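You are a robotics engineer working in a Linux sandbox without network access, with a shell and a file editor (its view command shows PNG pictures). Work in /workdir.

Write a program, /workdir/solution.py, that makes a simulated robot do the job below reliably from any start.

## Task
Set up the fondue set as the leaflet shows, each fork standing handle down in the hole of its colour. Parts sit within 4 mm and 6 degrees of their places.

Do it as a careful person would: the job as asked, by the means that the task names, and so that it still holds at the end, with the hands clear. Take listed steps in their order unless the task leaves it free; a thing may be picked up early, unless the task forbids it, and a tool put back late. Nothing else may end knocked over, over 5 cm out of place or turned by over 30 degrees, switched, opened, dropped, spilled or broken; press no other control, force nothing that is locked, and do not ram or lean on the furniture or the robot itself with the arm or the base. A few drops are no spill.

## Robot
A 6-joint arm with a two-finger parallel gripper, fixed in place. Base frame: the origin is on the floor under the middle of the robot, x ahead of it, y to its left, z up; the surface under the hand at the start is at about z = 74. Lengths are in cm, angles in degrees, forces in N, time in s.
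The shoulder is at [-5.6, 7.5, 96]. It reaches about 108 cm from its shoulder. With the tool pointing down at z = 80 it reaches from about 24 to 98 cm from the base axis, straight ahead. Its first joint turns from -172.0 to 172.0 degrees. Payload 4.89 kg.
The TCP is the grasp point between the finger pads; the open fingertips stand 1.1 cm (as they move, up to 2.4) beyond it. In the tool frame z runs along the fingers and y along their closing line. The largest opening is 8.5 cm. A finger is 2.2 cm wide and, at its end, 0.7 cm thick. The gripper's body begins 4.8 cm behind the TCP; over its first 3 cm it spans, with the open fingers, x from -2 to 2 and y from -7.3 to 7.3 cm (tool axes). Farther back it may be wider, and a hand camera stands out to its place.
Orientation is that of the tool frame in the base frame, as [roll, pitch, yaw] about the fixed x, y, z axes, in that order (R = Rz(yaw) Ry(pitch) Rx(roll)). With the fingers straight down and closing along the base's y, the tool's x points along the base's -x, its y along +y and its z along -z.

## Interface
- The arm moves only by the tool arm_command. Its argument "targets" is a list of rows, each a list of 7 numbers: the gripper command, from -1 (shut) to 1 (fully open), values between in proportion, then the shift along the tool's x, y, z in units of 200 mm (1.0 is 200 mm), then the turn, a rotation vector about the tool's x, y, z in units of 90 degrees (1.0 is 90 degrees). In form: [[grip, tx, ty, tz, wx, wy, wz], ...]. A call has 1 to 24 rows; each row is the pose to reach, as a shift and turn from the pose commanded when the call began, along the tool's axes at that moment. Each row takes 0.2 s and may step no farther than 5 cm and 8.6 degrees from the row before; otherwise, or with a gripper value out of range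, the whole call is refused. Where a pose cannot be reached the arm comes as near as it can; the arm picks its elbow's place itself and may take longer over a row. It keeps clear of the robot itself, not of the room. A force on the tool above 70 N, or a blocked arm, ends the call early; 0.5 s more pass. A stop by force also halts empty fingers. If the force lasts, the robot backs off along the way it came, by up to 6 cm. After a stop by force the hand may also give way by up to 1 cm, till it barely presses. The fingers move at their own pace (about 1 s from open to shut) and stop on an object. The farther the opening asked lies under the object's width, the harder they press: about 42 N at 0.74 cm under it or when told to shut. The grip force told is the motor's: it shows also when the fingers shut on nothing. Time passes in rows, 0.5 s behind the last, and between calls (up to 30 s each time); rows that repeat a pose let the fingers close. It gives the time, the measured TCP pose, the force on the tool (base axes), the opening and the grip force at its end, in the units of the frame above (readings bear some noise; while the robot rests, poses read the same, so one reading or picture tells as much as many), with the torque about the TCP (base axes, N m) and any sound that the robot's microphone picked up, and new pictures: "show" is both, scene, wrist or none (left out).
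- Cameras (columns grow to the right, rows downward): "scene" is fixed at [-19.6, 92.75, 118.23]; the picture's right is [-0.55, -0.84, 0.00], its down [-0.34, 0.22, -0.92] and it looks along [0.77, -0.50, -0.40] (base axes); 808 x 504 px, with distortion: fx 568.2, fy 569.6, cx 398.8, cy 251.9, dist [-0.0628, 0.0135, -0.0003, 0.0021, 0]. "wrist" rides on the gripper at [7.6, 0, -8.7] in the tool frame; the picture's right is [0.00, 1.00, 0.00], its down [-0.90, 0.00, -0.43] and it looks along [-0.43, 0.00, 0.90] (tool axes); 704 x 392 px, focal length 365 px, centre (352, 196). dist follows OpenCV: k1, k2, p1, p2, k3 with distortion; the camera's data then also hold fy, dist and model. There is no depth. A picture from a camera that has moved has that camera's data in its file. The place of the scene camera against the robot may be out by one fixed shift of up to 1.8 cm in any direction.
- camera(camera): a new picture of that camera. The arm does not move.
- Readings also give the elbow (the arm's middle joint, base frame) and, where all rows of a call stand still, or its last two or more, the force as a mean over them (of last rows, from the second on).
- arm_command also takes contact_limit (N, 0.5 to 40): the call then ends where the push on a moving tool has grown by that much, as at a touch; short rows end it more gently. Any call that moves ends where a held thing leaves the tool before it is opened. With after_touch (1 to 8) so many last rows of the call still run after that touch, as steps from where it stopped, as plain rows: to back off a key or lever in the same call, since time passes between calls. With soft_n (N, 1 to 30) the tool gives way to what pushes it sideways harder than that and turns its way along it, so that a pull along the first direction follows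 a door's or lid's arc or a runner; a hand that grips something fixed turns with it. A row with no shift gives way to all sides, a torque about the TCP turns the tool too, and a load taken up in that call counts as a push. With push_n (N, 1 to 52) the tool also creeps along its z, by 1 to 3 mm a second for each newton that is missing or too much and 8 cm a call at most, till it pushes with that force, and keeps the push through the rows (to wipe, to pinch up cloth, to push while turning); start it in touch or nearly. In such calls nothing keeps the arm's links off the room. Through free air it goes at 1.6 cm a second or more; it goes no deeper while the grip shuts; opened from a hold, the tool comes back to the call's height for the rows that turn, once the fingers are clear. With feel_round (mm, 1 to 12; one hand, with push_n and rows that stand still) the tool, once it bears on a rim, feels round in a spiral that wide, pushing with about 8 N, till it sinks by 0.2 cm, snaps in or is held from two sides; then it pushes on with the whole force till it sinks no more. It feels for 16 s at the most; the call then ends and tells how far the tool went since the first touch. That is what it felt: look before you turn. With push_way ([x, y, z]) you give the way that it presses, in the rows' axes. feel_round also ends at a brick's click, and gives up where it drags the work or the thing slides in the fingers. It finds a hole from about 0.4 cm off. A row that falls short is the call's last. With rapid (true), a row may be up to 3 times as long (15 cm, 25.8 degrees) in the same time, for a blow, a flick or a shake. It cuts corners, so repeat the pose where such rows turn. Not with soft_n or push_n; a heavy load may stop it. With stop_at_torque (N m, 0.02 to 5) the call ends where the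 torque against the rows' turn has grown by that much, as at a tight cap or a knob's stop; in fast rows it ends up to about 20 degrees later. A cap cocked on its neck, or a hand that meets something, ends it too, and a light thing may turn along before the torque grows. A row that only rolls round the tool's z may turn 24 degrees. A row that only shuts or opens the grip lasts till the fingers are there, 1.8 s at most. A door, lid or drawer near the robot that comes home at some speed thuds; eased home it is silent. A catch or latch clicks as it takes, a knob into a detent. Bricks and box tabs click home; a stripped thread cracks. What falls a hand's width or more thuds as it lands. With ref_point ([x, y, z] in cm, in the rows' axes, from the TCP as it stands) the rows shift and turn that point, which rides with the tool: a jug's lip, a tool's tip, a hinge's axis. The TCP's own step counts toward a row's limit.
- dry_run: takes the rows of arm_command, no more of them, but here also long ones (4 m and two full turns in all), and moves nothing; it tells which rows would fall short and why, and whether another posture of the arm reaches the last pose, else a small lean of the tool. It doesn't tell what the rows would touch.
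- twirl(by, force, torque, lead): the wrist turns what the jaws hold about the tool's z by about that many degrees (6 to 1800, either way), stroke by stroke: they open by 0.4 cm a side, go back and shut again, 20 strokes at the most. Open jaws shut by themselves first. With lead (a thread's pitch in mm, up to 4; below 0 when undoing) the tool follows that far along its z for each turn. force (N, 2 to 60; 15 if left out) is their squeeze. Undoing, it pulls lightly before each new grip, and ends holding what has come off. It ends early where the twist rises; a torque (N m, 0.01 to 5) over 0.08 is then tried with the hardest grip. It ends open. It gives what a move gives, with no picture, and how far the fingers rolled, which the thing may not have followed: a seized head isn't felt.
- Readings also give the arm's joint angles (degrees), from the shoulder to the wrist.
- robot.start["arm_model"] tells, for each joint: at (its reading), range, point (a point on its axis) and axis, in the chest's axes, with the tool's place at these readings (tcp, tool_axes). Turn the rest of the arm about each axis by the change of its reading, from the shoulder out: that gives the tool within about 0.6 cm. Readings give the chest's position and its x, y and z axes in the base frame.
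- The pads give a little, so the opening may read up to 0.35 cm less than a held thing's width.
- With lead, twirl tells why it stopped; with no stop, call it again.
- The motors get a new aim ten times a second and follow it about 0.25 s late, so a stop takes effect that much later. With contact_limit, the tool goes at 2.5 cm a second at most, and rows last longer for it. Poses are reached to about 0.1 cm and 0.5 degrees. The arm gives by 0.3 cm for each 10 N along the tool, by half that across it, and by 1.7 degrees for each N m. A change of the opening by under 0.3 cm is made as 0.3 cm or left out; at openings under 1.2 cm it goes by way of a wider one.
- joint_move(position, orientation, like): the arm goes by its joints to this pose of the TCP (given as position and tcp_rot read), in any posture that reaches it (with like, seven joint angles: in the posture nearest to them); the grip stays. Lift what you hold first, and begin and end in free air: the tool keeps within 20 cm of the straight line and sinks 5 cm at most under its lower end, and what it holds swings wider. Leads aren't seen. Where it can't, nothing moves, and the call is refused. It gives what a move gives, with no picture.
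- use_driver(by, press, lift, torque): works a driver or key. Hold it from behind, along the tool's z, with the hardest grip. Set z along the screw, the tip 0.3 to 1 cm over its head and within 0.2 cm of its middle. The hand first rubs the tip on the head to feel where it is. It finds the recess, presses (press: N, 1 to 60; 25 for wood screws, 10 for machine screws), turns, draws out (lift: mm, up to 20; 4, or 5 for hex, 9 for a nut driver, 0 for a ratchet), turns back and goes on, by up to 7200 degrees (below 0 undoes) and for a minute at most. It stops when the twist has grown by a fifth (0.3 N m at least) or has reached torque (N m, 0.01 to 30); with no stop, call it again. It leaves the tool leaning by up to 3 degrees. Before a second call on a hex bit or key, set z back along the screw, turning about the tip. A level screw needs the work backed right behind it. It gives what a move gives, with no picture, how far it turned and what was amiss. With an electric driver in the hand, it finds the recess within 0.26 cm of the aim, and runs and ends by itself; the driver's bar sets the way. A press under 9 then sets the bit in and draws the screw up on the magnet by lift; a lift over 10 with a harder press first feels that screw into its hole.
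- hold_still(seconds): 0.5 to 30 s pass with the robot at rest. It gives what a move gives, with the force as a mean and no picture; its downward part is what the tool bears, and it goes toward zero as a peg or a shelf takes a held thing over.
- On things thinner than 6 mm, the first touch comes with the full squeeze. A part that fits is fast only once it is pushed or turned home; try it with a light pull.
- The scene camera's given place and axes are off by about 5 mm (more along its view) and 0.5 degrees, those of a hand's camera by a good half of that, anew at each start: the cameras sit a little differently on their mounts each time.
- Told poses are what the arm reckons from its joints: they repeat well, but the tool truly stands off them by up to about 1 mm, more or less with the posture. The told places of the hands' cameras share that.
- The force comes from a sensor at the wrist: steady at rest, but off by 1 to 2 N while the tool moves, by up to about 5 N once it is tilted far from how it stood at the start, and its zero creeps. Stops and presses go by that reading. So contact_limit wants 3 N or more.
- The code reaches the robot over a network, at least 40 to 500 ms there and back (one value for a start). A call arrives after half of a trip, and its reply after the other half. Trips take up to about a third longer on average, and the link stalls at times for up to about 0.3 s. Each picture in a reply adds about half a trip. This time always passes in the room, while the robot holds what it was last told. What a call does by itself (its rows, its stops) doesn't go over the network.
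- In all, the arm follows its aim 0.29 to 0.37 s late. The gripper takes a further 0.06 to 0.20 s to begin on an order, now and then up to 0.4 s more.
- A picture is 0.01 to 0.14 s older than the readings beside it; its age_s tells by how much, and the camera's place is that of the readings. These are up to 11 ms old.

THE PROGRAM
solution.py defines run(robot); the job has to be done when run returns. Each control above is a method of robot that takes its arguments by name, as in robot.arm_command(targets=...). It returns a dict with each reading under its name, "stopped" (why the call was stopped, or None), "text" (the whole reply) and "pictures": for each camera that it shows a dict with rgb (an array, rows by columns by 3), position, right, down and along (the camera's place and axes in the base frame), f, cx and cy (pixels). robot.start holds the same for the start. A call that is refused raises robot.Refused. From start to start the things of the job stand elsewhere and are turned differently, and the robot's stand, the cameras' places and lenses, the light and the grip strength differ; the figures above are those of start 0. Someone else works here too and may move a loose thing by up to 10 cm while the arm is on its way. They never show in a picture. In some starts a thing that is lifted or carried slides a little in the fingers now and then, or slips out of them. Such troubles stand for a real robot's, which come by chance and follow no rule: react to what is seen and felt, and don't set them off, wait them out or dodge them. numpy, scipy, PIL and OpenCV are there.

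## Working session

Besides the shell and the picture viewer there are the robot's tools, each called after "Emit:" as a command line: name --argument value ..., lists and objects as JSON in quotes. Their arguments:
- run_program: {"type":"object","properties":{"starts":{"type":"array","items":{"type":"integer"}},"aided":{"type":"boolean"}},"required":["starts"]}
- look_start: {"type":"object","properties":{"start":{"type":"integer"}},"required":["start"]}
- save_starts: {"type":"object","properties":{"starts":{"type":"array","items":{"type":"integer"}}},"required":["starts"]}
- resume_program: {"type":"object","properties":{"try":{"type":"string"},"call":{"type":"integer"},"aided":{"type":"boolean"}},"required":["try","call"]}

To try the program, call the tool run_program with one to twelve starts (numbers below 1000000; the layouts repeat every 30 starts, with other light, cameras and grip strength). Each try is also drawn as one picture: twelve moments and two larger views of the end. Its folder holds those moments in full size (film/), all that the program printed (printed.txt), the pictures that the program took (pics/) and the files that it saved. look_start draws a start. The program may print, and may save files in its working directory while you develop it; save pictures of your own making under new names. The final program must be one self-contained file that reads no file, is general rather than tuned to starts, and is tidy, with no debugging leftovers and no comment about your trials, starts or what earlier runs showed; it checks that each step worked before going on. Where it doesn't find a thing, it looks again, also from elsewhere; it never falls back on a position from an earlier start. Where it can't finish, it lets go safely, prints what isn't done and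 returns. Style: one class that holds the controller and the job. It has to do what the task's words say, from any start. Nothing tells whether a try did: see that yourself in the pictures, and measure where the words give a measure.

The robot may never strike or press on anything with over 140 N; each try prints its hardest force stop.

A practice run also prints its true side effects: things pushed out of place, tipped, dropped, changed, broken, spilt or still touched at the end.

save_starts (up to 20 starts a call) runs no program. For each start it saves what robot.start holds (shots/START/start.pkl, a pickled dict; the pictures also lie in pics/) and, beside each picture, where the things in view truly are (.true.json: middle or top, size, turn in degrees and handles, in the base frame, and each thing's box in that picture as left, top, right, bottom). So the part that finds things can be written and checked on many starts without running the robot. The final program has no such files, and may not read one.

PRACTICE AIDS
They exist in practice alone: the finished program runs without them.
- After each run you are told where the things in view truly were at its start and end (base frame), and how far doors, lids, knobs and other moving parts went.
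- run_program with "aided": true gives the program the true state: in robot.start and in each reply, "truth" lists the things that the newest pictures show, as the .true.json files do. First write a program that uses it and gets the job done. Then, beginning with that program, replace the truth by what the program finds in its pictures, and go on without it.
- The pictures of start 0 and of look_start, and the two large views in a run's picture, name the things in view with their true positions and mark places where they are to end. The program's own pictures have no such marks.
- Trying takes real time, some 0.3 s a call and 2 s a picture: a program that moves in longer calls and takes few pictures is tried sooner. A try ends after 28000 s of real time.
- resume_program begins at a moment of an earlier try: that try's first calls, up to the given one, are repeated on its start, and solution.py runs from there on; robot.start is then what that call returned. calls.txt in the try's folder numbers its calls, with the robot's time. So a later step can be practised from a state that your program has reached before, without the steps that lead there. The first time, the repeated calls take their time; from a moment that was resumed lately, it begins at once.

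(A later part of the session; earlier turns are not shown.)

View /tmp/sc0.png

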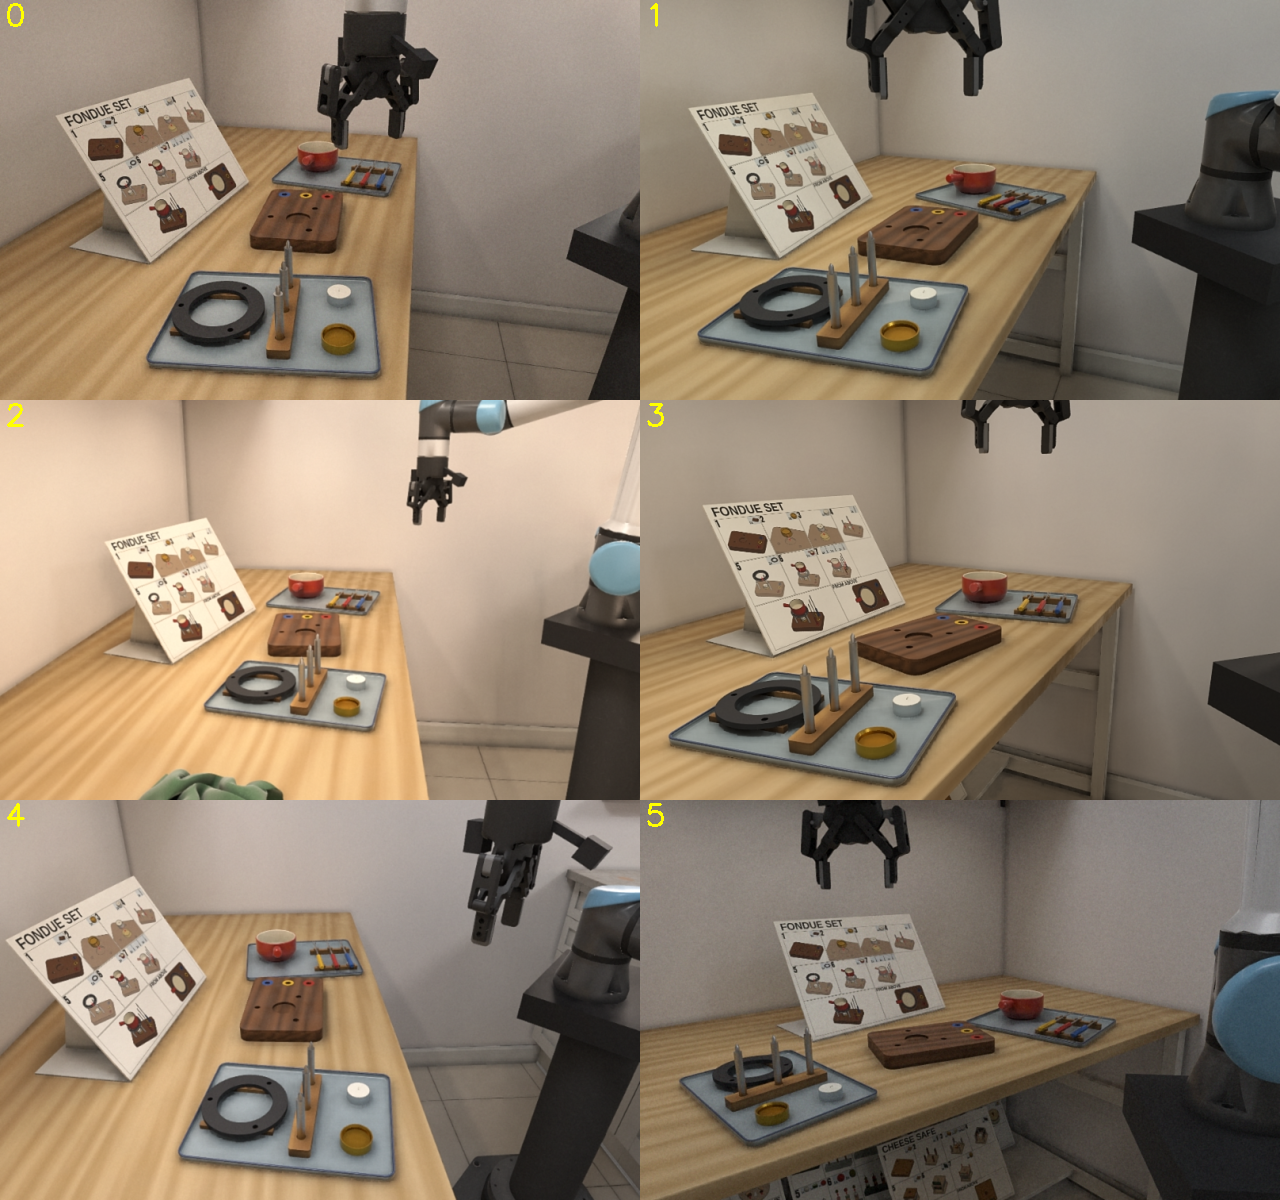

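View /tmp/sc1.png

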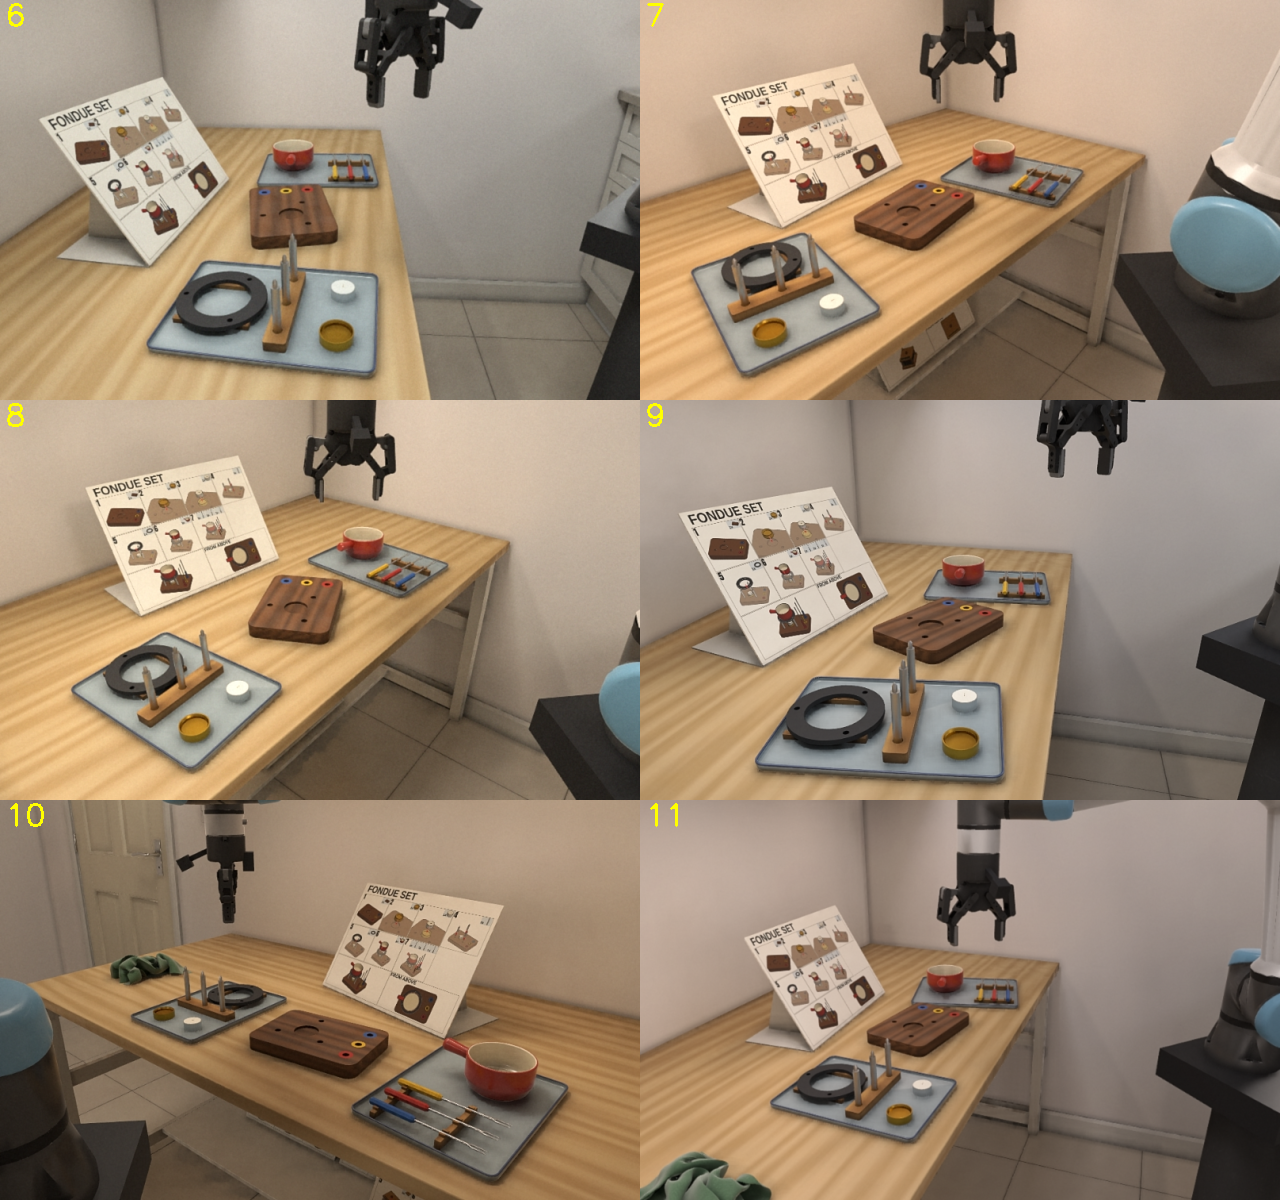

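View /tmp/sc3.png

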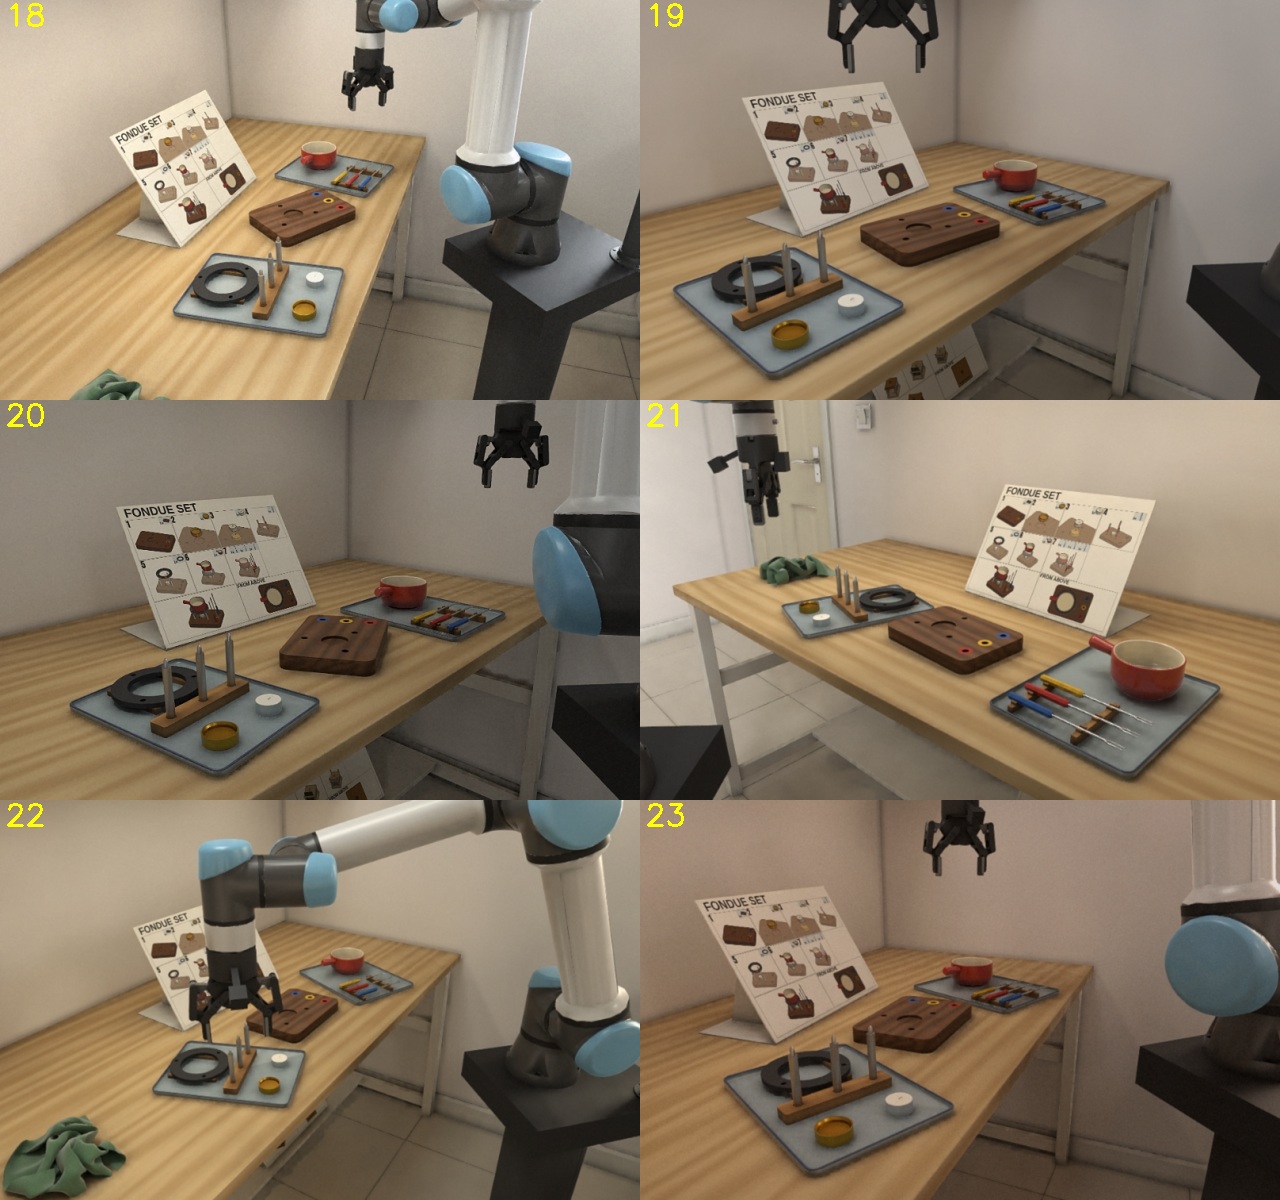

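```bash
cd /workdir; python3 -c "
import pickle,json,numpy as np
names=set()
for s in range(30):
    d=pickle.load(open(f'shots/{s}/start.pkl','rb'))
    t=json.load(open(f'shots/{s}/pics/000_scene.true.json'))['things']
    g=lambda n:[o for o in t if o['name']==n]
    f=lambda n:(' '.join('%5.1f %5.1f r%3.0f %4.0f'%(*o['centre'][:2],np.hypot(*o['centre'][:2]),o['yaw']) for o in g(n)) or '-'*21)
    print('%2d'%s,'B',f('fondue board'),'|R',f('pot ring'),'|C',f('candle cup'),'|P',f('fondue pot'),'|F',f('blue fondue fork'))
    for o in t:
        if o['name'] not in names: names.add(o['name']); 
        if 'size' not in o: print(o)
print(names)
"
```

```text
 0 B  55.6  48.5 r 74  -39 |R  34.9  75.2 r 83  -36 |C  20.3  63.5 r 67  -36 |P  80.7  28.7 r 86  -51 |F  65.4  16.5 r 67  131
 1 B  33.8  50.0 r 60  -41 |R  13.7  76.4 r 78  -36 |C  -0.9  64.7 r 65  -36 |P  60.3  28.2 r 67  -63 |F  42.8  19.5 r 47  119
 2 B  55.0  56.5 r 79  -40 |R  37.9  81.0 r 89  -53 |C  20.6  74.1 r 77  -53 |P  83.2  35.4 r 90  -56 |F  67.0  24.7 r 71  126
 3 B  50.8  45.2 r 68  -58 |R  30.4  72.5 r 79  -32 |C  16.7  59.8 r 62  -32 |P  78.4  25.6 r 82  -34 |F  67.3   9.5 r 68  148
 4 B  56.2  46.8 r 73  -49 |R  38.0  73.3 r 83  -54 |C  20.5  66.8 r 70  -54 |P  77.9  29.1 r 83  -41 |F  65.0  14.5 r 67  141
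 5 B  41.0  48.0 r 63  -58 |R  20.6  76.9 r 80  -35 |C   6.1  65.1 r 65  -35 |P  65.3  29.5 r 72  -29 |F  55.5  12.6 r 57  152
 6 B  62.6  47.4 r 79  -31 |R  45.3  73.4 r 86  -48 |C  28.6  65.2 r 71  -48 |P  85.3  29.2 r 90  -42 |F  72.2  14.8 r 74  140
 7 B  43.1  47.1 r 64  -35 |R  24.0  74.9 r 79  -55 |C   6.4  68.7 r 69  -55 |P  66.9  27.8 r 72  -35 |F  55.6  11.9 r 57  147
 8 B  55.6  47.0 r 73  -16 |R  35.5  76.4 r 84  -39 |C  20.3  65.5 r 69  -39 |P  83.1  28.8 r 88  -48 |F  68.4  16.0 r 70  134
 9 B  52.1  45.6 r 69  -68 |R  31.8  73.3 r 80  -34 |C  17.6  61.2 r 64  -34 |P  75.9  26.3 r 80  -37 |F  63.9  10.9 r 65  145
10 B  43.7  44.1 r 62  -39 |R  26.4  71.7 r 76  -44 |C  10.3  62.1 r 63  -44 |P  70.1  25.6 r 75  -50 |F  55.0  13.2 r 57  132
11 B  57.5  52.2 r 78  -55 |R  38.9  78.6 r 88  -46 |C  22.5  69.6 r 73  -46 |P  82.0  34.8 r 89  -30 |F  72.0  18.0 r 74  152
12 B  48.0  48.3 r 68  -37 |R  30.1  76.2 r 82  -41 |C  14.5  65.8 r 67  -41 |P  75.4  28.5 r 81  -61 |F  58.2  19.4 r 61  120
13 B  54.3  47.1 r 72  -61 |R  37.8  74.5 r 84  -48 |C  21.0  66.2 r 69  -48 |P  83.5  27.3 r 88  -62 |F  66.2  18.3 r 69  120
14 B  42.3  47.3 r 63  -67 |R  22.8  74.1 r 78  -50 |C   5.7  66.5 r 67  -50 |P  64.8  29.6 r 71  -42 |F  51.5  15.3 r 54  139
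15 B  53.6  44.3 r 70  -60 |R  32.0  73.4 r 80  -34 |C  17.8  61.3 r 64  -34 |P  79.0  23.5 r 82  -47 |F  64.5  10.5 r 65  134
16 B  49.5  48.2 r 69  -26 |R  29.8  76.2 r 82  -37 |C  15.1  64.7 r 66  -37 |P  71.8  28.3 r 77  -37 |F  59.9  12.9 r 61  145
17 B  44.1  37.0 r 58  -43 |R  23.1  67.3 r 71  -28 |C  10.2  53.8 r 55  -28 |P  71.6  17.8 r 74  -44 |F  57.9   3.9 r 58  138
18 B  48.3  33.0 r 58  -78 |R  29.1  60.0 r 67  -39 |C  13.9  49.2 r 51  -39 |P  76.0  15.1 r 77  -55 |F  59.9   4.1 r 60  127
19 B  43.6  51.8 r 68  -54 |R  25.4  80.4 r 84  -46 |C   9.0  71.5 r 72  -46 |P  73.1  30.9 r 79  -57 |F  56.5  20.7 r 60  124
20 B  47.6  39.8 r 62  -16 |R  28.7  69.5 r 75  -36 |C  14.2  57.8 r 60  -36 |P  73.4  23.3 r 77  -46 |F  59.2  10.0 r 60  136
21 B  47.4  49.4 r 68  -51 |R  32.6  72.9 r 80  -62 |C  14.4  68.9 r 70  -62 |P  76.1  29.9 r 82  -50 |F  61.0  17.5 r 63  132
22 B  52.2  45.7 r 69  -44 |R  31.5  72.2 r 79  -22 |C  20.1  57.4 r 61  -22 |P  79.9  24.0 r 83  -67 |F  61.9  16.6 r 64  115
{'name': 'green napkin', 'centre': [5.9, 97.2, 76.0], 'corners': [[4.1, 86.6, 74.4], [19.9, 96.4, 74.1], [9.5, 107.3, 75.0], [-2.8, 101.8, 75.1]], 'top_z': 80.4, 'own_corners': [[1.8, 88.0, 74.1], [-2.0, 99.4, 74.0], [1.7, 98.2, 76.9], [19.9, 96.4, 74.1]], 'lies_open': 0.25, 'box': [1, 395, 160, 505]}
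23 B  52.0  38.8 r 65  -42 |R  34.9  61.8 r 71  -68 |C  16.3  59.8 r 62  -68 |P  77.9  17.3 r 80  -64 |F  60.3   9.0 r 61  118
24 B  36.8  45.1 r 58  -53 |R  18.3  73.7 r 76  -34 |C   4.1  61.4 r 62  -34 |P  64.0  25.2 r 69  -50 |F  49.0  12.8 r 51  132
25 B  47.6  54.4 r 72  -42 |R  28.8  83.2 r 88  -43 |C  12.8  73.6 r 75  -43 |P  76.3  35.3 r 84  -50 |F  61.1  23.1 r 65  131
26 B  47.1  41.1 r 63  -44 |R  29.6  67.5 r 74  -41 |C  14.0  57.3 r 59  -41 |P  72.1  22.2 r 75  -34 |F  61.1   6.2 r 61  148
27 B  46.6  51.4 r 69  -40 |R  26.6  77.2 r 82  -54 |C   9.1  70.6 r 71  -54 |P  69.2  34.0 r 77  -43 |F  55.7  19.9 r 59  139
28 B  45.6  50.9 r 68  -49 |R  29.8  75.1 r 81  -71 |C  11.1  74.0 r 75  -71 |P  69.4  30.9 r 76  -44 |F  55.5  17.2 r 58  137
29 B  48.7  40.3 r 63  -65 |R  29.1  67.6 r 74  -36 |C  14.5  55.9 r 58  -36 |P  74.6  23.1 r 78  -43 |F  61.1   9.0 r 62  139
{'pot ring', 'fondue set leaflet', 'fondue pot', 'tea light', 'red fondue fork', 'burner tray', 'candle cup', 'stand leg', 'green napkin', 'yellow fondue fork', 'blue fondue fork', 'fondue board', 'pot tray'}
```

```bash
cd /workdir; grep -ho '{"name": "fondue set leaflet"[^}]*}' shots/*/pics/*.true.json | head -5; grep -ho '{"name": "pot tray"[^}]*}' shots/*/pics/*.true.json | head -3; grep -l leaflet shots/*/pics/*.true.json | head -30
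mkdir -p dev; cat > dev/base.py <<'EOF'
import numpy as np, pickle, json
from scipy.spatial.transform import Rotation as Rot
def tool_R(yaw, tilt=0.0):
    """tool z down; yaw = direction in which the camera looks (tool -x); tilt>0 swings the fingers towards that direction"""
    R0 = np.diag([-1.0, 1.0, -1.0])
    return Rot.from_euler('z', yaw, degrees=True).as_matrix() @ Rot.from_euler('y', -tilt, degrees=True).as_matrix() @ R0
class C:
    def __init__(s, robot):
        s.r = robot; s.last = robot.start; s.sync(); s.g = 1.0; s.n=0; s.log=[]
    def meas(s):
        return np.array(s.last['position']), Rot.from_euler('xyz', s.last['tcp_rot'], degrees=True).as_matrix()
    def sync(s):
        s.p, s.R = s.meas()
    def move(s, p=None, R=None, g=None, step=4.0, astep=8.0, show=None, hold=0, **kw):
        p = s.p if p is None else np.array(p, float); R = s.R if R is None else R
        if g is not None: s.g = g
        p0, R0 = s.p.copy(), s.R.copy()
        rv = Rot.from_matrix(R0.T @ R).as_rotvec()
        n = max(1, int(np.ceil(max(np.linalg.norm(p - p0) / step, np.degrees(np.linalg.norm(rv)) / astep))))
        poses = [(p0 + (p - p0) * k / n, R0 @ Rot.from_rotvec(rv * k / n).as_matrix()) for k in range(1, n + 1)] + [(p, R)] * hold
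        while poses:
            ch, poses = poses[:20], poses[20:]
            rows = [[float(s.g)] + (s.R.T @ (q - s.p) / 20).tolist() + (Rot.from_matrix(s.R.T @ Q).as_rotvec() / (np.pi / 2)).tolist() for q, Q in ch]
            a = dict(kw)
            if show and not poses: a['show'] = show
            s.last = s.r.arm_command(targets=rows, **a)
            s.p, s.R = ch[-1]
            if s.last['stopped']:
                print('STOP', s.last['text']); s.sync(); break
        if show: s.log.append(s.last)
        return s.last
    def look(s, target, yaw, dist, tilt=-25.5, show='wrist', g=None):
        R = tool_R(yaw, tilt)
        cam = R @ np.array([7.6, 0, -8.7]); al = R @ np.array([-0.43, 0, 0.9])
        return s.move(np.array(target) - al * dist - cam, R, show=show, hold=1, g=g)
    def save(s, name='log.pkl'):
        pickle.dump(s.log, open(name, 'wb'))
EOF
cat dev/base.py > solution.py; cat >> solution.py <<'EOF'
def run(robot):
    c = C(robot)
    T = {t['name']: t for t in robot.start['truth']}
    b = np.array(T['fondue board']['centre'])
    c.move([b[0]-8,b[1]-8,110], tool_R(45, 0), show='both'); print(c.last['text'])
    c.move([b[0]+0,b[1]+0,100], tool_R(45, 35), show='both'); print(c.last['text']); print(c.last['truth'])
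    c.move([b[0]-8,b[1]-8,110], tool_R(45, 0))
    c.look(b, 45, 24); print(c.last['text'], c.p)
    c.move(c.p+[0,0,10])
    c.look(T['pot ring']['centre'], 45, 24); print(c.last['text'], c.p)
    c.look(T['stand leg']['centre'], 45, 22, tilt=15); print(c.last['text'], c.p)
    c.look(np.array(T['tea light']['centre'])/2+np.array(T['candle cup']['centre'])/2, 45, 22, tilt=0); print(c.last['text'], c.p)
    c.move(c.p+[0,0,10])
    c.look(T['fondue pot']['centre'], 45, 26); print(c.last['text'], c.p)
    c.look(T['fondue pot']['centre'], 45, 24,tilt=30); print(c.last['text'], c.p)
    c.look(T['red fondue fork']['centre'], 45, 20); print(c.last['text'], c.p)
    c.look(T['red fondue fork']['centre'], 45, 20, tilt=20,g=-1); print(c.last['text'], c.p)
    c.save()
EOF
```

```text
{"name": "fondue set leaflet", "centre": [69.9, 71.4, 87.3], "size": [42.0, 19.3, 26.5], "yaw": -44.0, "tilt": 0, "foot_top_z": [74.0, 100.5], "box": [60, 63, 312, 301]}
{"name": "fondue set leaflet", "centre": [69.9, 71.4, 87.3], "size": [42.0, 19.3, 26.5], "yaw": -44.0, "tilt": 0, "foot_top_z": [74.0, 100.5], "box": [354, 176, 704, 392]}
{"name": "fondue set leaflet", "centre": [73.7, 60.6, 87.3], "size": [42.0, 19.3, 26.5], "yaw": -39.0, "tilt": 0, "foot_top_z": [74.0, 100.5], "box": [67, 108, 302, 310]}
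{"name": "fondue set leaflet", "centre": [73.7, 60.6, 87.3], "size": [42.0, 19.3, 26.5], "yaw": -39.0, "tilt": 0, "foot_top_z": [74.0, 100.5], "box": [437, 83, 704, 392]}
{"name": "fondue set leaflet", "centre": [69.3, 63.9, 87.3], "size": [42.0, 19.3, 26.5], "yaw": -42.0, "tilt": 0, "foot_top_z": [74.0, 100.5], "box": [48, 119, 313, 333]}
{"name": "pot tray", "centre": [69.2, 25.2, 75.1], "size": [24.0, 31.0, 2.3], "yaw": -61.0, "tilt": 0, "foot_top_z": [74.0, 76.3], "box": [384, 178, 559, 252]}
{"name": "pot tray", "centre": [69.2, 25.2, 75.1], "size": [24.0, 31.0, 2.3], "yaw": -61.0, "tilt": 0, "foot_top_z": [74.0, 76.3], "box": [133, 99, 397, 339]}
{"name": "pot tray", "centre": [60.1, 24.5, 75.1], "size": [24.0, 31.0, 2.3], "yaw": -42.0, "tilt": 0, "foot_top_z": [74.0, 76.3], "box": [343, 176, 487, 225]}
shots/16/pics/000_scene.true.json
shots/16/pics/000_wrist.true.json
shots/23/pics/000_scene.true.json
shots/23/pics/000_wrist.true.json
shots/29/pics/000_scene.true.json
shots/29/pics/000_wrist.true.json
```

Emit:
run_program --starts '[0]' --aided true

```text
start 0: the program ran to its end; ended at 28 s after 13 calls; force stops 0; side effects: none; picture: runs/003_start0/film.png
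truly, at the start (base frame, cm): fondue board middle [55.6, 48.5, 75.4], turned -39.0 degrees; stand leg middle [24.2, 70.5, 79.4], turned -36.0 degrees; stand leg middle [29.1, 67.0, 79.4], turned -36.0 degrees; stand leg middle [33.9, 63.5, 79.4], turned -36.0 degrees; candle cup middle [20.3, 63.5, 75.2], turned -36.0 degrees; tea light middle [28.5, 57.6, 75.2], turned -36.0 degrees; pot ring middle [34.9, 75.2, 75.7], turned -36.0 degrees; fondue pot middle [80.7, 28.7, 77.6], turned -51.0 degrees; red fondue fork middle [68.5, 19.0, 76.0], turned 131.0 degrees; yellow fondue fork middle [71.6, 21.6, 76.0], turned 131.0 degrees; blue fondue fork middle [65.4, 16.5, 76.0], turned 131.0 degrees; burner tray middle [30.2, 68.7, 75.0], turned -36.0 degrees
truly, at the end (base frame, cm): fondue board middle [55.6, 48.5, 75.4], turned -39.0 degrees; stand leg middle [24.2, 70.5, 79.4], turned -36.0 degrees; stand leg middle [29.1, 67.0, 79.4], turned -36.0 degrees; stand leg middle [33.9, 63.5, 79.4], turned -36.0 degrees; candle cup middle [20.3, 63.5, 75.2], turned -36.0 degrees; tea light middle [28.5, 57.6, 75.2], turned -36.0 degrees; pot ring middle [34.9, 75.2, 75.7], turned -36.0 degrees; fondue pot middle [80.7, 28.7, 77.6], turned -51.0 degrees; red fondue fork middle [68.5, 19.0, 76.0], turned 131.0 degrees; yellow fondue fork middle [71.6, 21.6, 76.0], turned 131.0 degrees; blue fondue fork middle [65.4, 16.5, 76.0], turned 131.0 degrees; pot tray middle [75.2, 24.3, 75.1], turned -51.0 degrees
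osition: [0.01, 0.0, 95.99]
chest axes: [[1.0, 0.0, 0.0], [0.0, 1.0, 0.0], [0.0, 0.0, 1.0]] [30.59815538 60.19815538 89.64037325]
time: 15.8
position: [28.65, 51.93, 88.81]
tcp_rot: [179.9, 0.2, -135.0]
force: [-0.2, 0.2, -0.2]
torque: [-0.03, -0.05, 0.01]
opening: 8.51
finger_force: 0.0
joint angles: [52.7, 18.4, 0.0, 108.1, 126.7, 89.9, 7.7]
elbow: [13.6, 11.09, 136.3]
joints allow a turn about the tool's z of: [160.0, -180.0]
chest position: [0.01, 0.02, 95.99]
chest axes: [[1.0, 0.0, 0.0], [0.0, 1.0, -0.0001], [0.0, 0.0001, 1.0]] [23.08478139 59.23478139 86.3       ]
time: 21.3
position: [81.31, 26.76, 95.3]
tcp_rot: [-179.8, -22.1, -135.1]
force: [0.5, 1.0, -0.2]
torque: [-0.15, 0.07, 0.04]
opening: 8.51
finger_force: 0.0
joint angles: [13.4, 70.0, 0.0, 4.5, 55.5, 101.5, -29.6]
elbow: [44.7, 9.89, 110.49]
out of reach, approached as far as the arm can: row 16 (row 16: joint 3 at its end (1 is at the shoulder); short by 4.0 cm and 2.0 degrees)
joints allow a turn about the tool's z of: [200.0, -140.0]
chest position: [0.01, 0.01, 95.99]
chest axes: [[1.0, -0.0001, 0.0], [0.0001, 1.0, 0.0], [0.0, 0.0, 1.0]] [82.890092   30.890092   92.40923341]
time: 23.8
position: [73.03, 18.62, 89.64]
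tcp_rot: [-179.8, 33.2, -135.1]
force: [-1.9, -0.6, -0.4]
torque: [0.12, -0.25, -0.1]
opening: 8.51
finger_force: 0.0
joint angles: [-4.1, 27.8, 0.0, 107.1, 158.2, 65.8, -43.9]
elbow: [25.8, -0.72, 133.59]
joints allow a turn about the tool's z of: [220.0, -130.0]
chest position: [0.01, 0.01, 95.99]
chest axes: [[1.0, 0.0, 0.0], [0.0, 1.0, 0.0], [0.0, 0.0, 1.0]] [74.47350824 22.47350824 87.41172771]
time: 26.2
position: [69.43, 17.38, 86.92]
tcp_rot: [179.9, -22.0, -135.2]
force: [-0.5, 0.8, -0.1]
torque: [-0.11, -0.05, 0.07]
opening: 8.51
finger_force: 0.1
joint angles: [8.3, 40.0, 0.0, 74.2, 96.1, 102.8, -34.5]
elbow: [32.99, 4.58, 128.48]
joints allow a turn about the tool's z of: [210.0, -140.0]
chest position: [0.01, 0.01, 95.99]
chest axes: [[1.0, 0.0, 0.0], [0.0, 1.0, 0.0], [0.0, 0.0, 1.0]] [70.69285686 21.19285686 84.82455424]
time: 28.4
position: [64.33, 12.36, 85.97]
tcp_rot: [180.0, 23.5, -135.2]
force: [-1.2, -1.1, -0.4]
torque: [0.17, -0.16, -0.03]
opening: 0.0
finger_force: 32.0
joint angles: [-8.8, 20.9, 0.0, 119.1, 154.5, 71.3, -51.3]
elbow: [21.1, -1.6, 135.7]
joints allow a turn about the tool's z of: [220.0, -120.0]
chest position: [0.01, 0.01, 95.99]
chest axes: [[1.0, 0.0, 0.0], [0.0, 1.0, 0.0], [0.0, 0.0, 1.0]] [65.58638068 16.08638068 84.39712123]
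```

```bash
cd /workdir; ls runs/003_start0 runs/003_start0/*/; cat runs/003_start0/calls.txt | cut -c1-300; grep -v "^chest pos\|^elbow\|^torque\|^finger\|^opening" runs/003_start0/printed.txt | cut -c1-400 | head -60
```

```text
runs/003_start0:
calls.txt
film
film.png
log.pkl
pics
printed.txt
solution.py

runs/003_start0/film/:
00_0s.png
01_2s.png
02_2s.png
03_4s.png
04_10s.png
05_10s.png
06_16s.png
07_16s.png
08_21s.png
09_28s.png
10_28s.png
11_28s.png

runs/003_start0/pics/:
000_scene.json
000_scene.png
000_wrist.json
000_wrist.png
001_scene.json
001_scene.png
001_wrist.json
001_wrist.png
002_scene.json
002_scene.png
002_wrist.json
002_wrist.png
004_wrist.json
004_wrist.png
007_wrist.json
007_wrist.png
008_wrist.json
008_wrist.png
009_wrist.json
009_wrist.png
012_wrist.json
012_wrist.png
014_wrist.json
014_wrist.png
015_wrist.json
015_wrist.png
016_wrist.json
016_wrist.png
1 2.1 s arm_command
2 4.2 s arm_command
3 6.0 s arm_command
4 8.3 s arm_command
5 9.7 s arm_command
6 11.8 s arm_command
7 14.3 s arm_command
8 15.8 s arm_command
9 17.2 s arm_command
10 21.3 s arm_command
11 23.8 s arm_command
12 26.2 s arm_command
13 28.4 s arm_command
time: 2.1
position: [47.61, 40.46, 109.99]
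tcp_rot: [179.8, -0.1, -135.2]
force: [-0.4, 0.0, -0.1]
joint angles: [30.8, 10.1, 0.0, 85.2, 95.1, 89.9, -14.0]
joints allow a turn about the tool's z of: [190.0, -160.0]
chest axes: [[1.0, -0.0001, 0.0], [0.0001, 1.0, 0.0], [0.0, 0.0, 1.0]]
time: 4.2
position: [55.58, 48.49, 99.99]
tcp_rot: [180.0, 34.9, -135.1]
force: [-2.0, -1.1, -0.4]
joint angles: [30.3, 18.1, 0.0, 106.2, 158.3, 81.7, -12.1]
joints allow a turn about the tool's z of: [180.0, -160.0]
chest axes: [[1.0, 0.0, 0.0], [0.0, 1.0, 0.0], [0.0, 0.0, 1.0]]
[{'name': 'fondue board', 'centre': [55.6, 48.5, 75.4], 'size': [24.0, 17.0, 2.8], 'yaw': -39.0, 'tilt': 0, 'foot_top_z': [74.0, 76.8]}, {'name': 'stand leg', 'centre': [24.2, 70.5, 79.4], 'size': [1.2, 1.2, 10.0], 'yaw': -36.0, 'tilt': 0, 'foot_top_z': [74.4, 84.4]}, {'name': 'stand leg', 'centre': [29.1, 67.0, 79.4], 'size': [1.2, 1.2, 10.0], 'yaw': -36.0, 'tilt': 0, 'foot_top_z': [74.4, 84.4]},
time: 8.3
position: [57.79, 50.68, 88.2]
tcp_rot: [179.9, -25.6, -135.0]
force: [-0.1, 0.7, 0.6]
joint angles: [35.1, 53.6, 0.0, 46.6, 74.9, 94.1, -8.9]
joints allow a turn about the tool's z of: [180.0, -160.0]
chest axes: [[1.0, 0.0, 0.0], [0.0, 1.0, 0.0], [0.0, 0.0, 1.0]] [57.79101362 50.69101362 88.21434035]
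time: 11.8
position: [42.6, 70.05, 91.11]
tcp_rot: [-179.9, -25.3, -135.0]
force: [0.2, 0.9, -0.3]
joint angles: [51.8, 74.4, 0.0, 1.1, 50.4, 87.2, 6.2]
out of reach, approached as far as the arm can: row 7 (row 7: joint 3 at its end (1 is at the shoulder); short by 1.8 cm and 0.0 degrees)
joints allow a turn about the tool's z of: [170.0, -180.0]
chest axes: [[1.0, 0.0002, 0.0], [-0.0002, 1.0, 0.0], [0.0, 0.0, 1.0]] [37.09101362 77.39101362 88.51434035]
time: 14.3
position: [36.1, 52.81, 92.13]
tcp_rot: [-180.0, 15.3, -134.9]
force: [-1.4, -0.2, 0.2]
joint angles: [47.9, 16.7, 0.0, 110.8, 142.7, 90.7, 2.7]
joints allow a turn about the tool's z of: [170.0, -170.0]
chest axes: [[1.0, 0.0, 0.0], [0.0, 1.0, 0.0], [0.0, 0.0, 1.0]] [30.59815538 60.19815538 89.64037325]
time: 15.8
position: [28.65, 51.93, 88.81]
tcp_rot: [179.9, 0.2, -135.0]
force: [-0.2, 0.2, -0.2]
joint angles: [52.7, 18.4, 0.0, 108.1, 126.7, 89.9, 7.7]
joints allow a turn about the tool's z of: [160.0, -180.0]
chest axes: [[1.0, 0.0, 0.0], [0.0, 1.0, -0.0001], [0.0, 0.0001, 1.0]] [23.08478139 59.23478139 86.3       ]
time: 21.3
position: [81.31, 26.76, 95.3]
tcp_rot: [-179.8, -22.1, -135.1]
force: [0.5, 1.0, -0.2]
joint angles: [13.4, 70.0, 0.0, 4.5, 55.5, 101.5, -29.6]
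out of reach, approached as far as the arm can: row 16 (row 16: joint 3 at its end (1 is at the shoulder); short by 4.0 cm and 2.0 degrees)
joints allow a turn about the tool's z of: [200.0, -140.0]
chest axes: [[1.0, -0.0001, 0.0], [0.0001, 1.0, 0.0], [0.0, 0.0, 1.0]] [82.890092   30.890092   92.40923341]
time: 23.8
position: [73.03, 18.62, 89.64]
tcp_rot: [-179.8, 33.2, -135.1]
force: [-1.9, -0.6, -0.4]
joint angles: [-4.1, 27.8, 0.0, 107.1, 158.2, 65.8, -43.9]
joints allow a turn about the tool's z of: [220.0, -130.0]
chest axes: [[1.0, 0.0, 0.0], [0.0, 1.0, 0.0], [0.0, 0.0, 1.0]] [74.47350824 22.47350824 87.41172771]
time: 26.2
```

View /workdir/runs/003_start0/film.png

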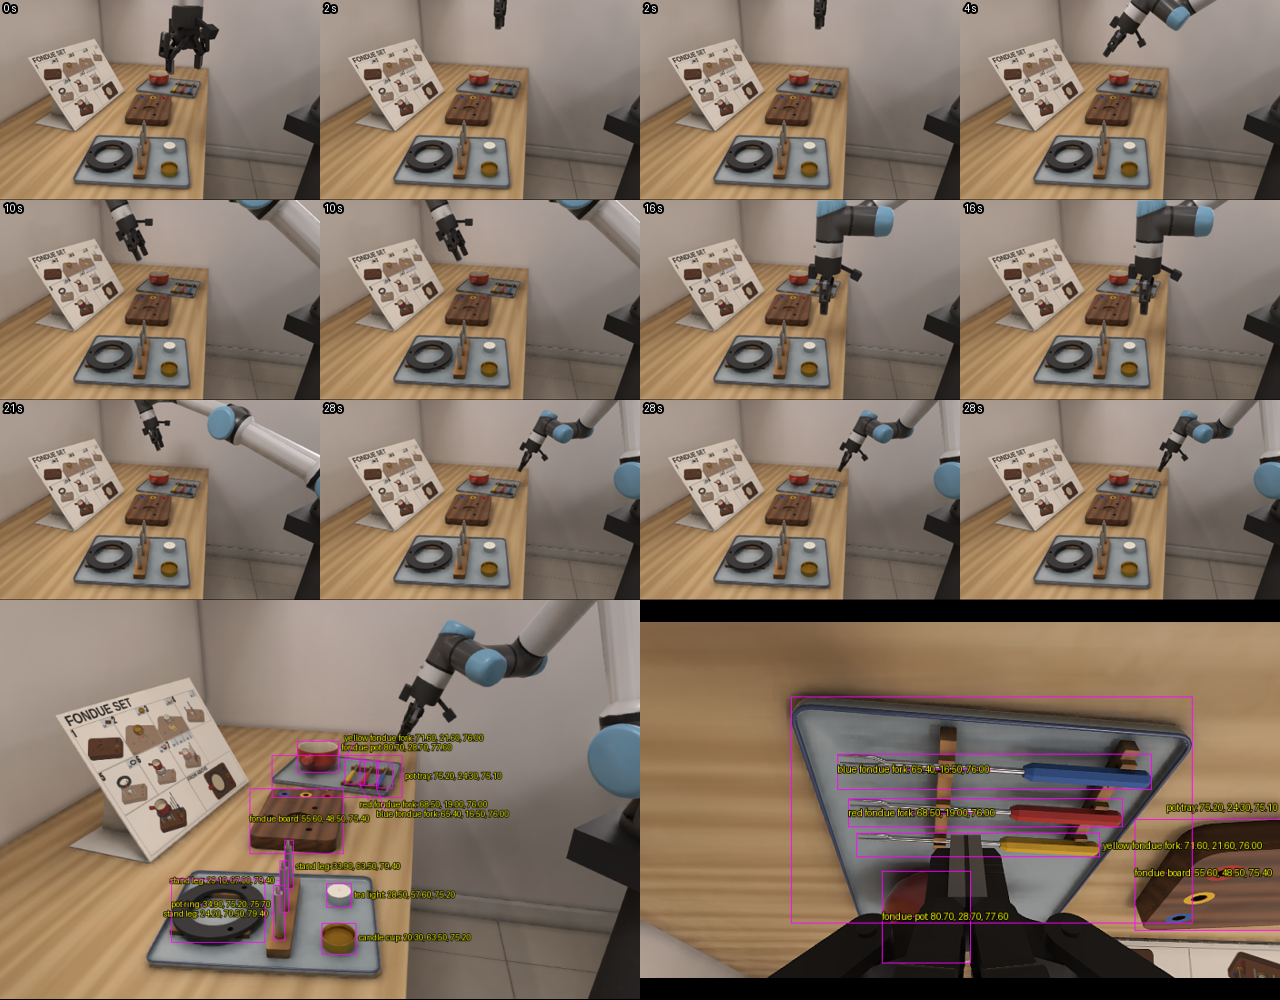

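```bash
cd /workdir; cat > dev/mont.py <<'EOF'
import sys,cv2,numpy as np
out=sys.argv[1]; cols=int(sys.argv[2]); sc=float(sys.argv[3]); ims=[]
for f in sys.argv[4:]:
    a=cv2.imread(f); a=cv2.resize(a,(int(704*sc),int(392*sc)),interpolation=cv2.INTER_CUBIC if sc>1 else cv2.INTER_AREA)
    cv2.putText(a,f.split('/')[-1][:-4],(5,16),0,0.55,(0,255,255),2); ims.append(a)
while len(ims)%cols: ims.append(ims[0]*0)
cv2.imwrite(out,np.vstack([np.hstack(ims[i:i+cols]) for i in range(0,len(ims),cols)]))
EOF
P=runs/003_start0/pics; python3 dev/mont.py /tmp/m.png 2 1 $P/00{2,4,7,8,9}_wrist.png $P/01{2,4,5}_wrist.png
```

```text
(no output)
```

View /tmp/m.png

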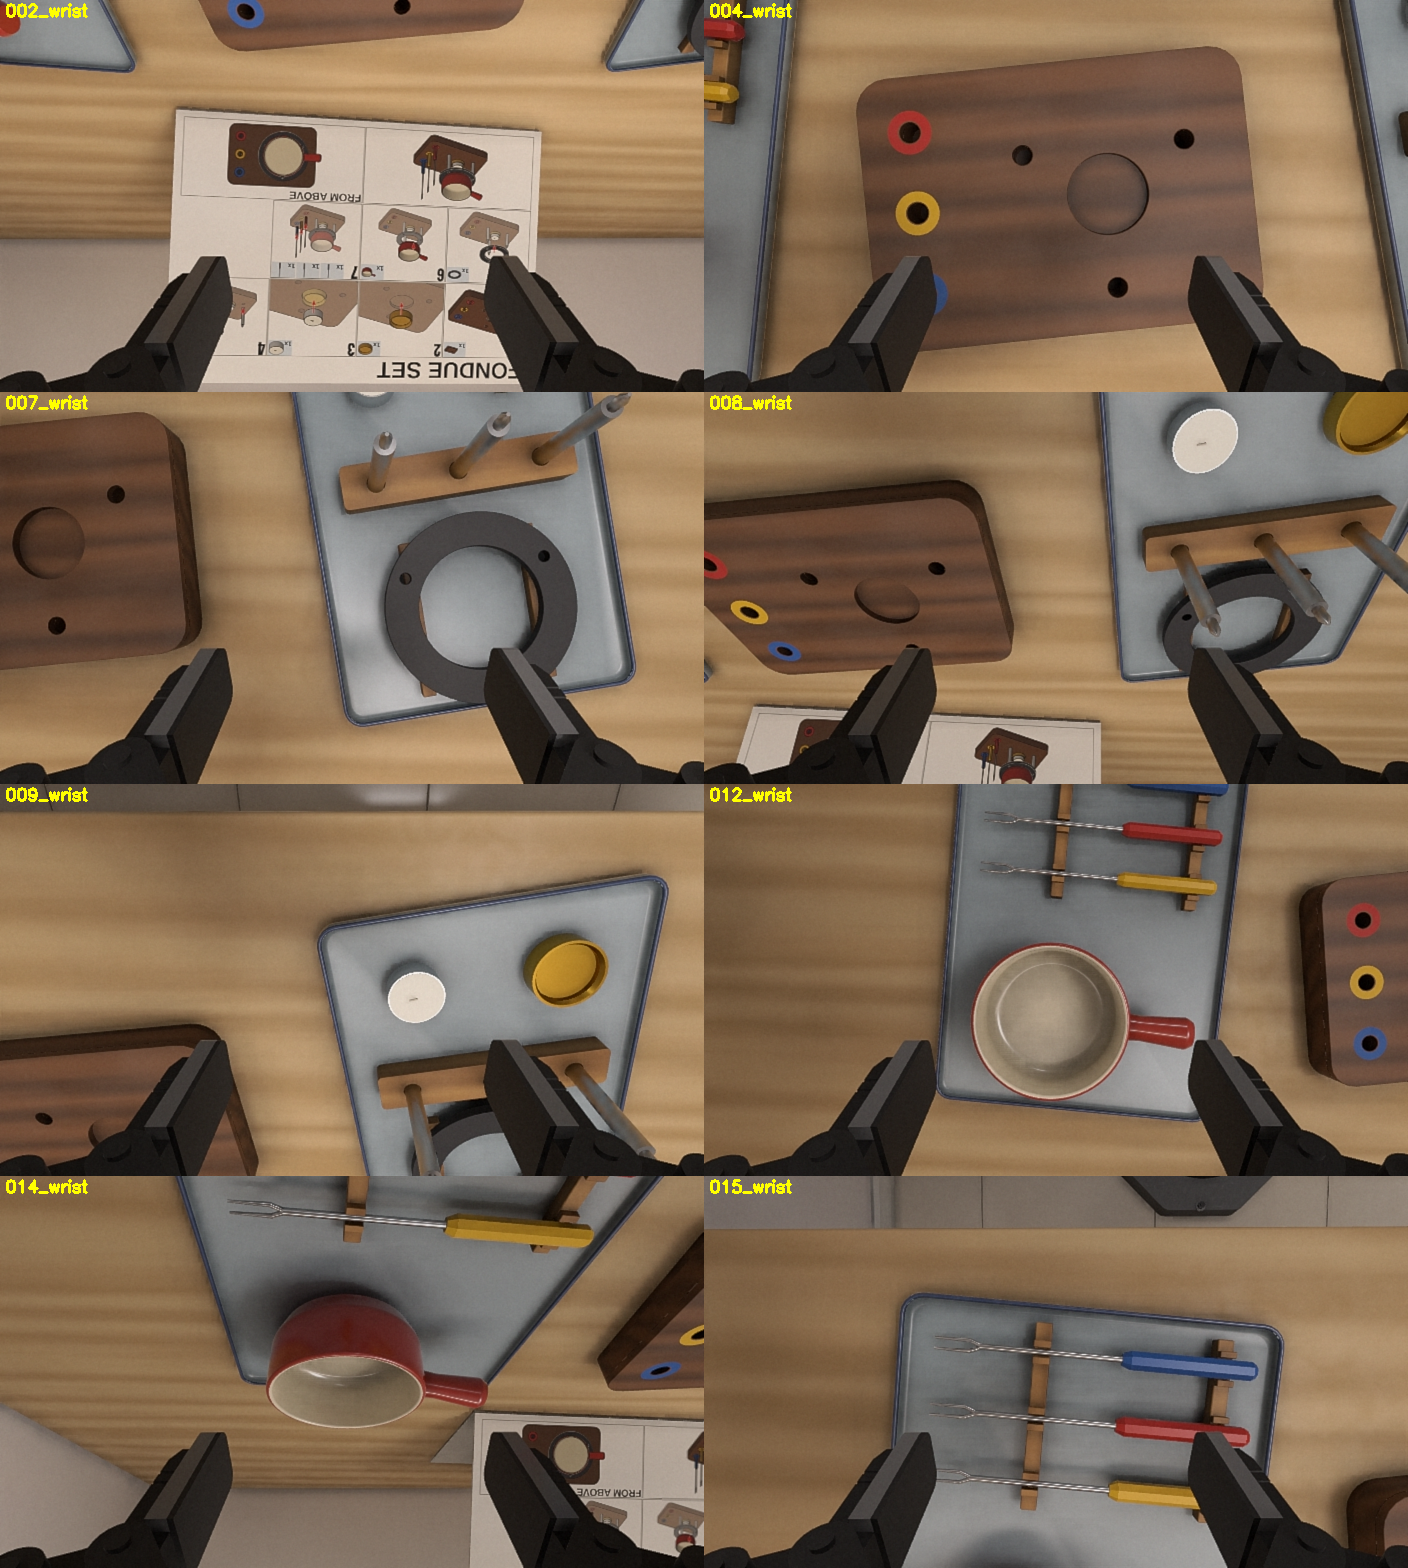

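```bash
cd /workdir; python3 - <<'EOF'
import re
s=open('dev/base.py').read()
s=s.replace("if s.last['stopped']:","if s.last['stopped'] or 'out of reach' in s.last['text']:")
open('dev/base.py','w').write(s)
EOF
cat dev/base.py > solution.py; cat >> solution.py <<'EOF'
def run(robot):
    c = C(robot)
    T = {t['name']: t for t in robot.start['truth']}
    b = np.array(T['fondue board']['centre'])
    L = np.array(T['fondue set leaflet']['centre']); ly=T['fondue set leaflet']['yaw']
    n = np.array([np.cos(np.radians(ly+90)),np.sin(np.radians(ly+90)),0]); t=np.array([n[1],-n[0],0])
    c.move([b[0]-8,b[1]-8,110], tool_R(45, 0))
    for dz,dn,dt in [(-7,-5,8),(-7,-5,-9),(1,0,-9),(1,0,5),(8,5,9),(8,5,-6)]:
        c.look(L+[0,0,dz]+n*dn+t*dt, ly+90, 21, tilt=25); print(c.last['position'],c.p)
    c.move([b[0]-8,b[1]-8,110], tool_R(45, 0))
    b[2]=76.8
    for yaw in (45,-45,-135,45,135):
        c.move([b[0],b[1],105], tool_R(yaw, 0))
        c.look(b, yaw, 24, tilt=-10); print(c.last['position'],c.p)
    c.move([b[0]-8,b[1]-8,105], tool_R(45, 0))
    legs=[np.array(t['centre']) for t in robot.start['truth'] if t['name']=='stand leg']
    c.move(legs[1]+[0,0,20])
    c.move(legs[1]+[0,0,8],show='wrist')
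    c.look(legs[1]+[0,0,3], 45, 16, tilt=35)
    c.look(legs[1]+[0,0,1], 45, 20, tilt=45)
    c.move(legs[1]+[0,0,20],tool_R(45, 0))
    c.look(T['pot ring']['centre'], 45, 26,tilt=-10); print(c.last['position'],c.p)
    c.look(T['pot ring']['centre'], -45, 24,tilt=-10); print(c.last['position'],c.p)
    c.look(T['pot ring']['centre'], -45, 24,tilt=25); print(c.last['position'],c.p)
    c.move(legs[1]+[0,0,20],tool_R(45, 0))
    c.move(np.array(T['candle cup']['centre'])+[0,0,10])
    c.move(np.array(T['candle cup']['centre'])+[0,0,3.5],show='wrist')
    c.move(np.array(T['candle cup']['centre'])+[0,0,10])
    c.move(np.array(T['tea light']['centre'])+[0,0,10])
    c.move(np.array(T['tea light']['centre'])+[0,0,3.5],show='wrist')
    c.move(np.array(T['tea light']['centre'])+[0,0,25])
    f=np.array(T['red fondue fork']['centre'])
    c.move(f+[0,0,25])
    c.move(f+[0,0,8],tool_R(T['red fondue fork']['yaw']-90,0),show='wrist')
    c.move(f+[0,0,8],tool_R(T['red fondue fork']['yaw'],0),show='wrist')
    c.move(f+[0,0,6],tool_R(T['red fondue fork']['yaw'],30),show='both')
    c.move(f+[0,0,25],tool_R(45,0))
    c.look(T['fondue pot']['centre'], 45, 24,tilt=-10); print(c.last['position'],c.p)
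    c.look(T['fondue pot']['centre'], -45, 24,tilt=-10); print(c.last['position'],c.p)
    c.look(T['fondue pot']['centre'], 0, 24,tilt=45); print(c.last['position'],c.p)
    c.save()
EOF
```

```text
(no output)
```

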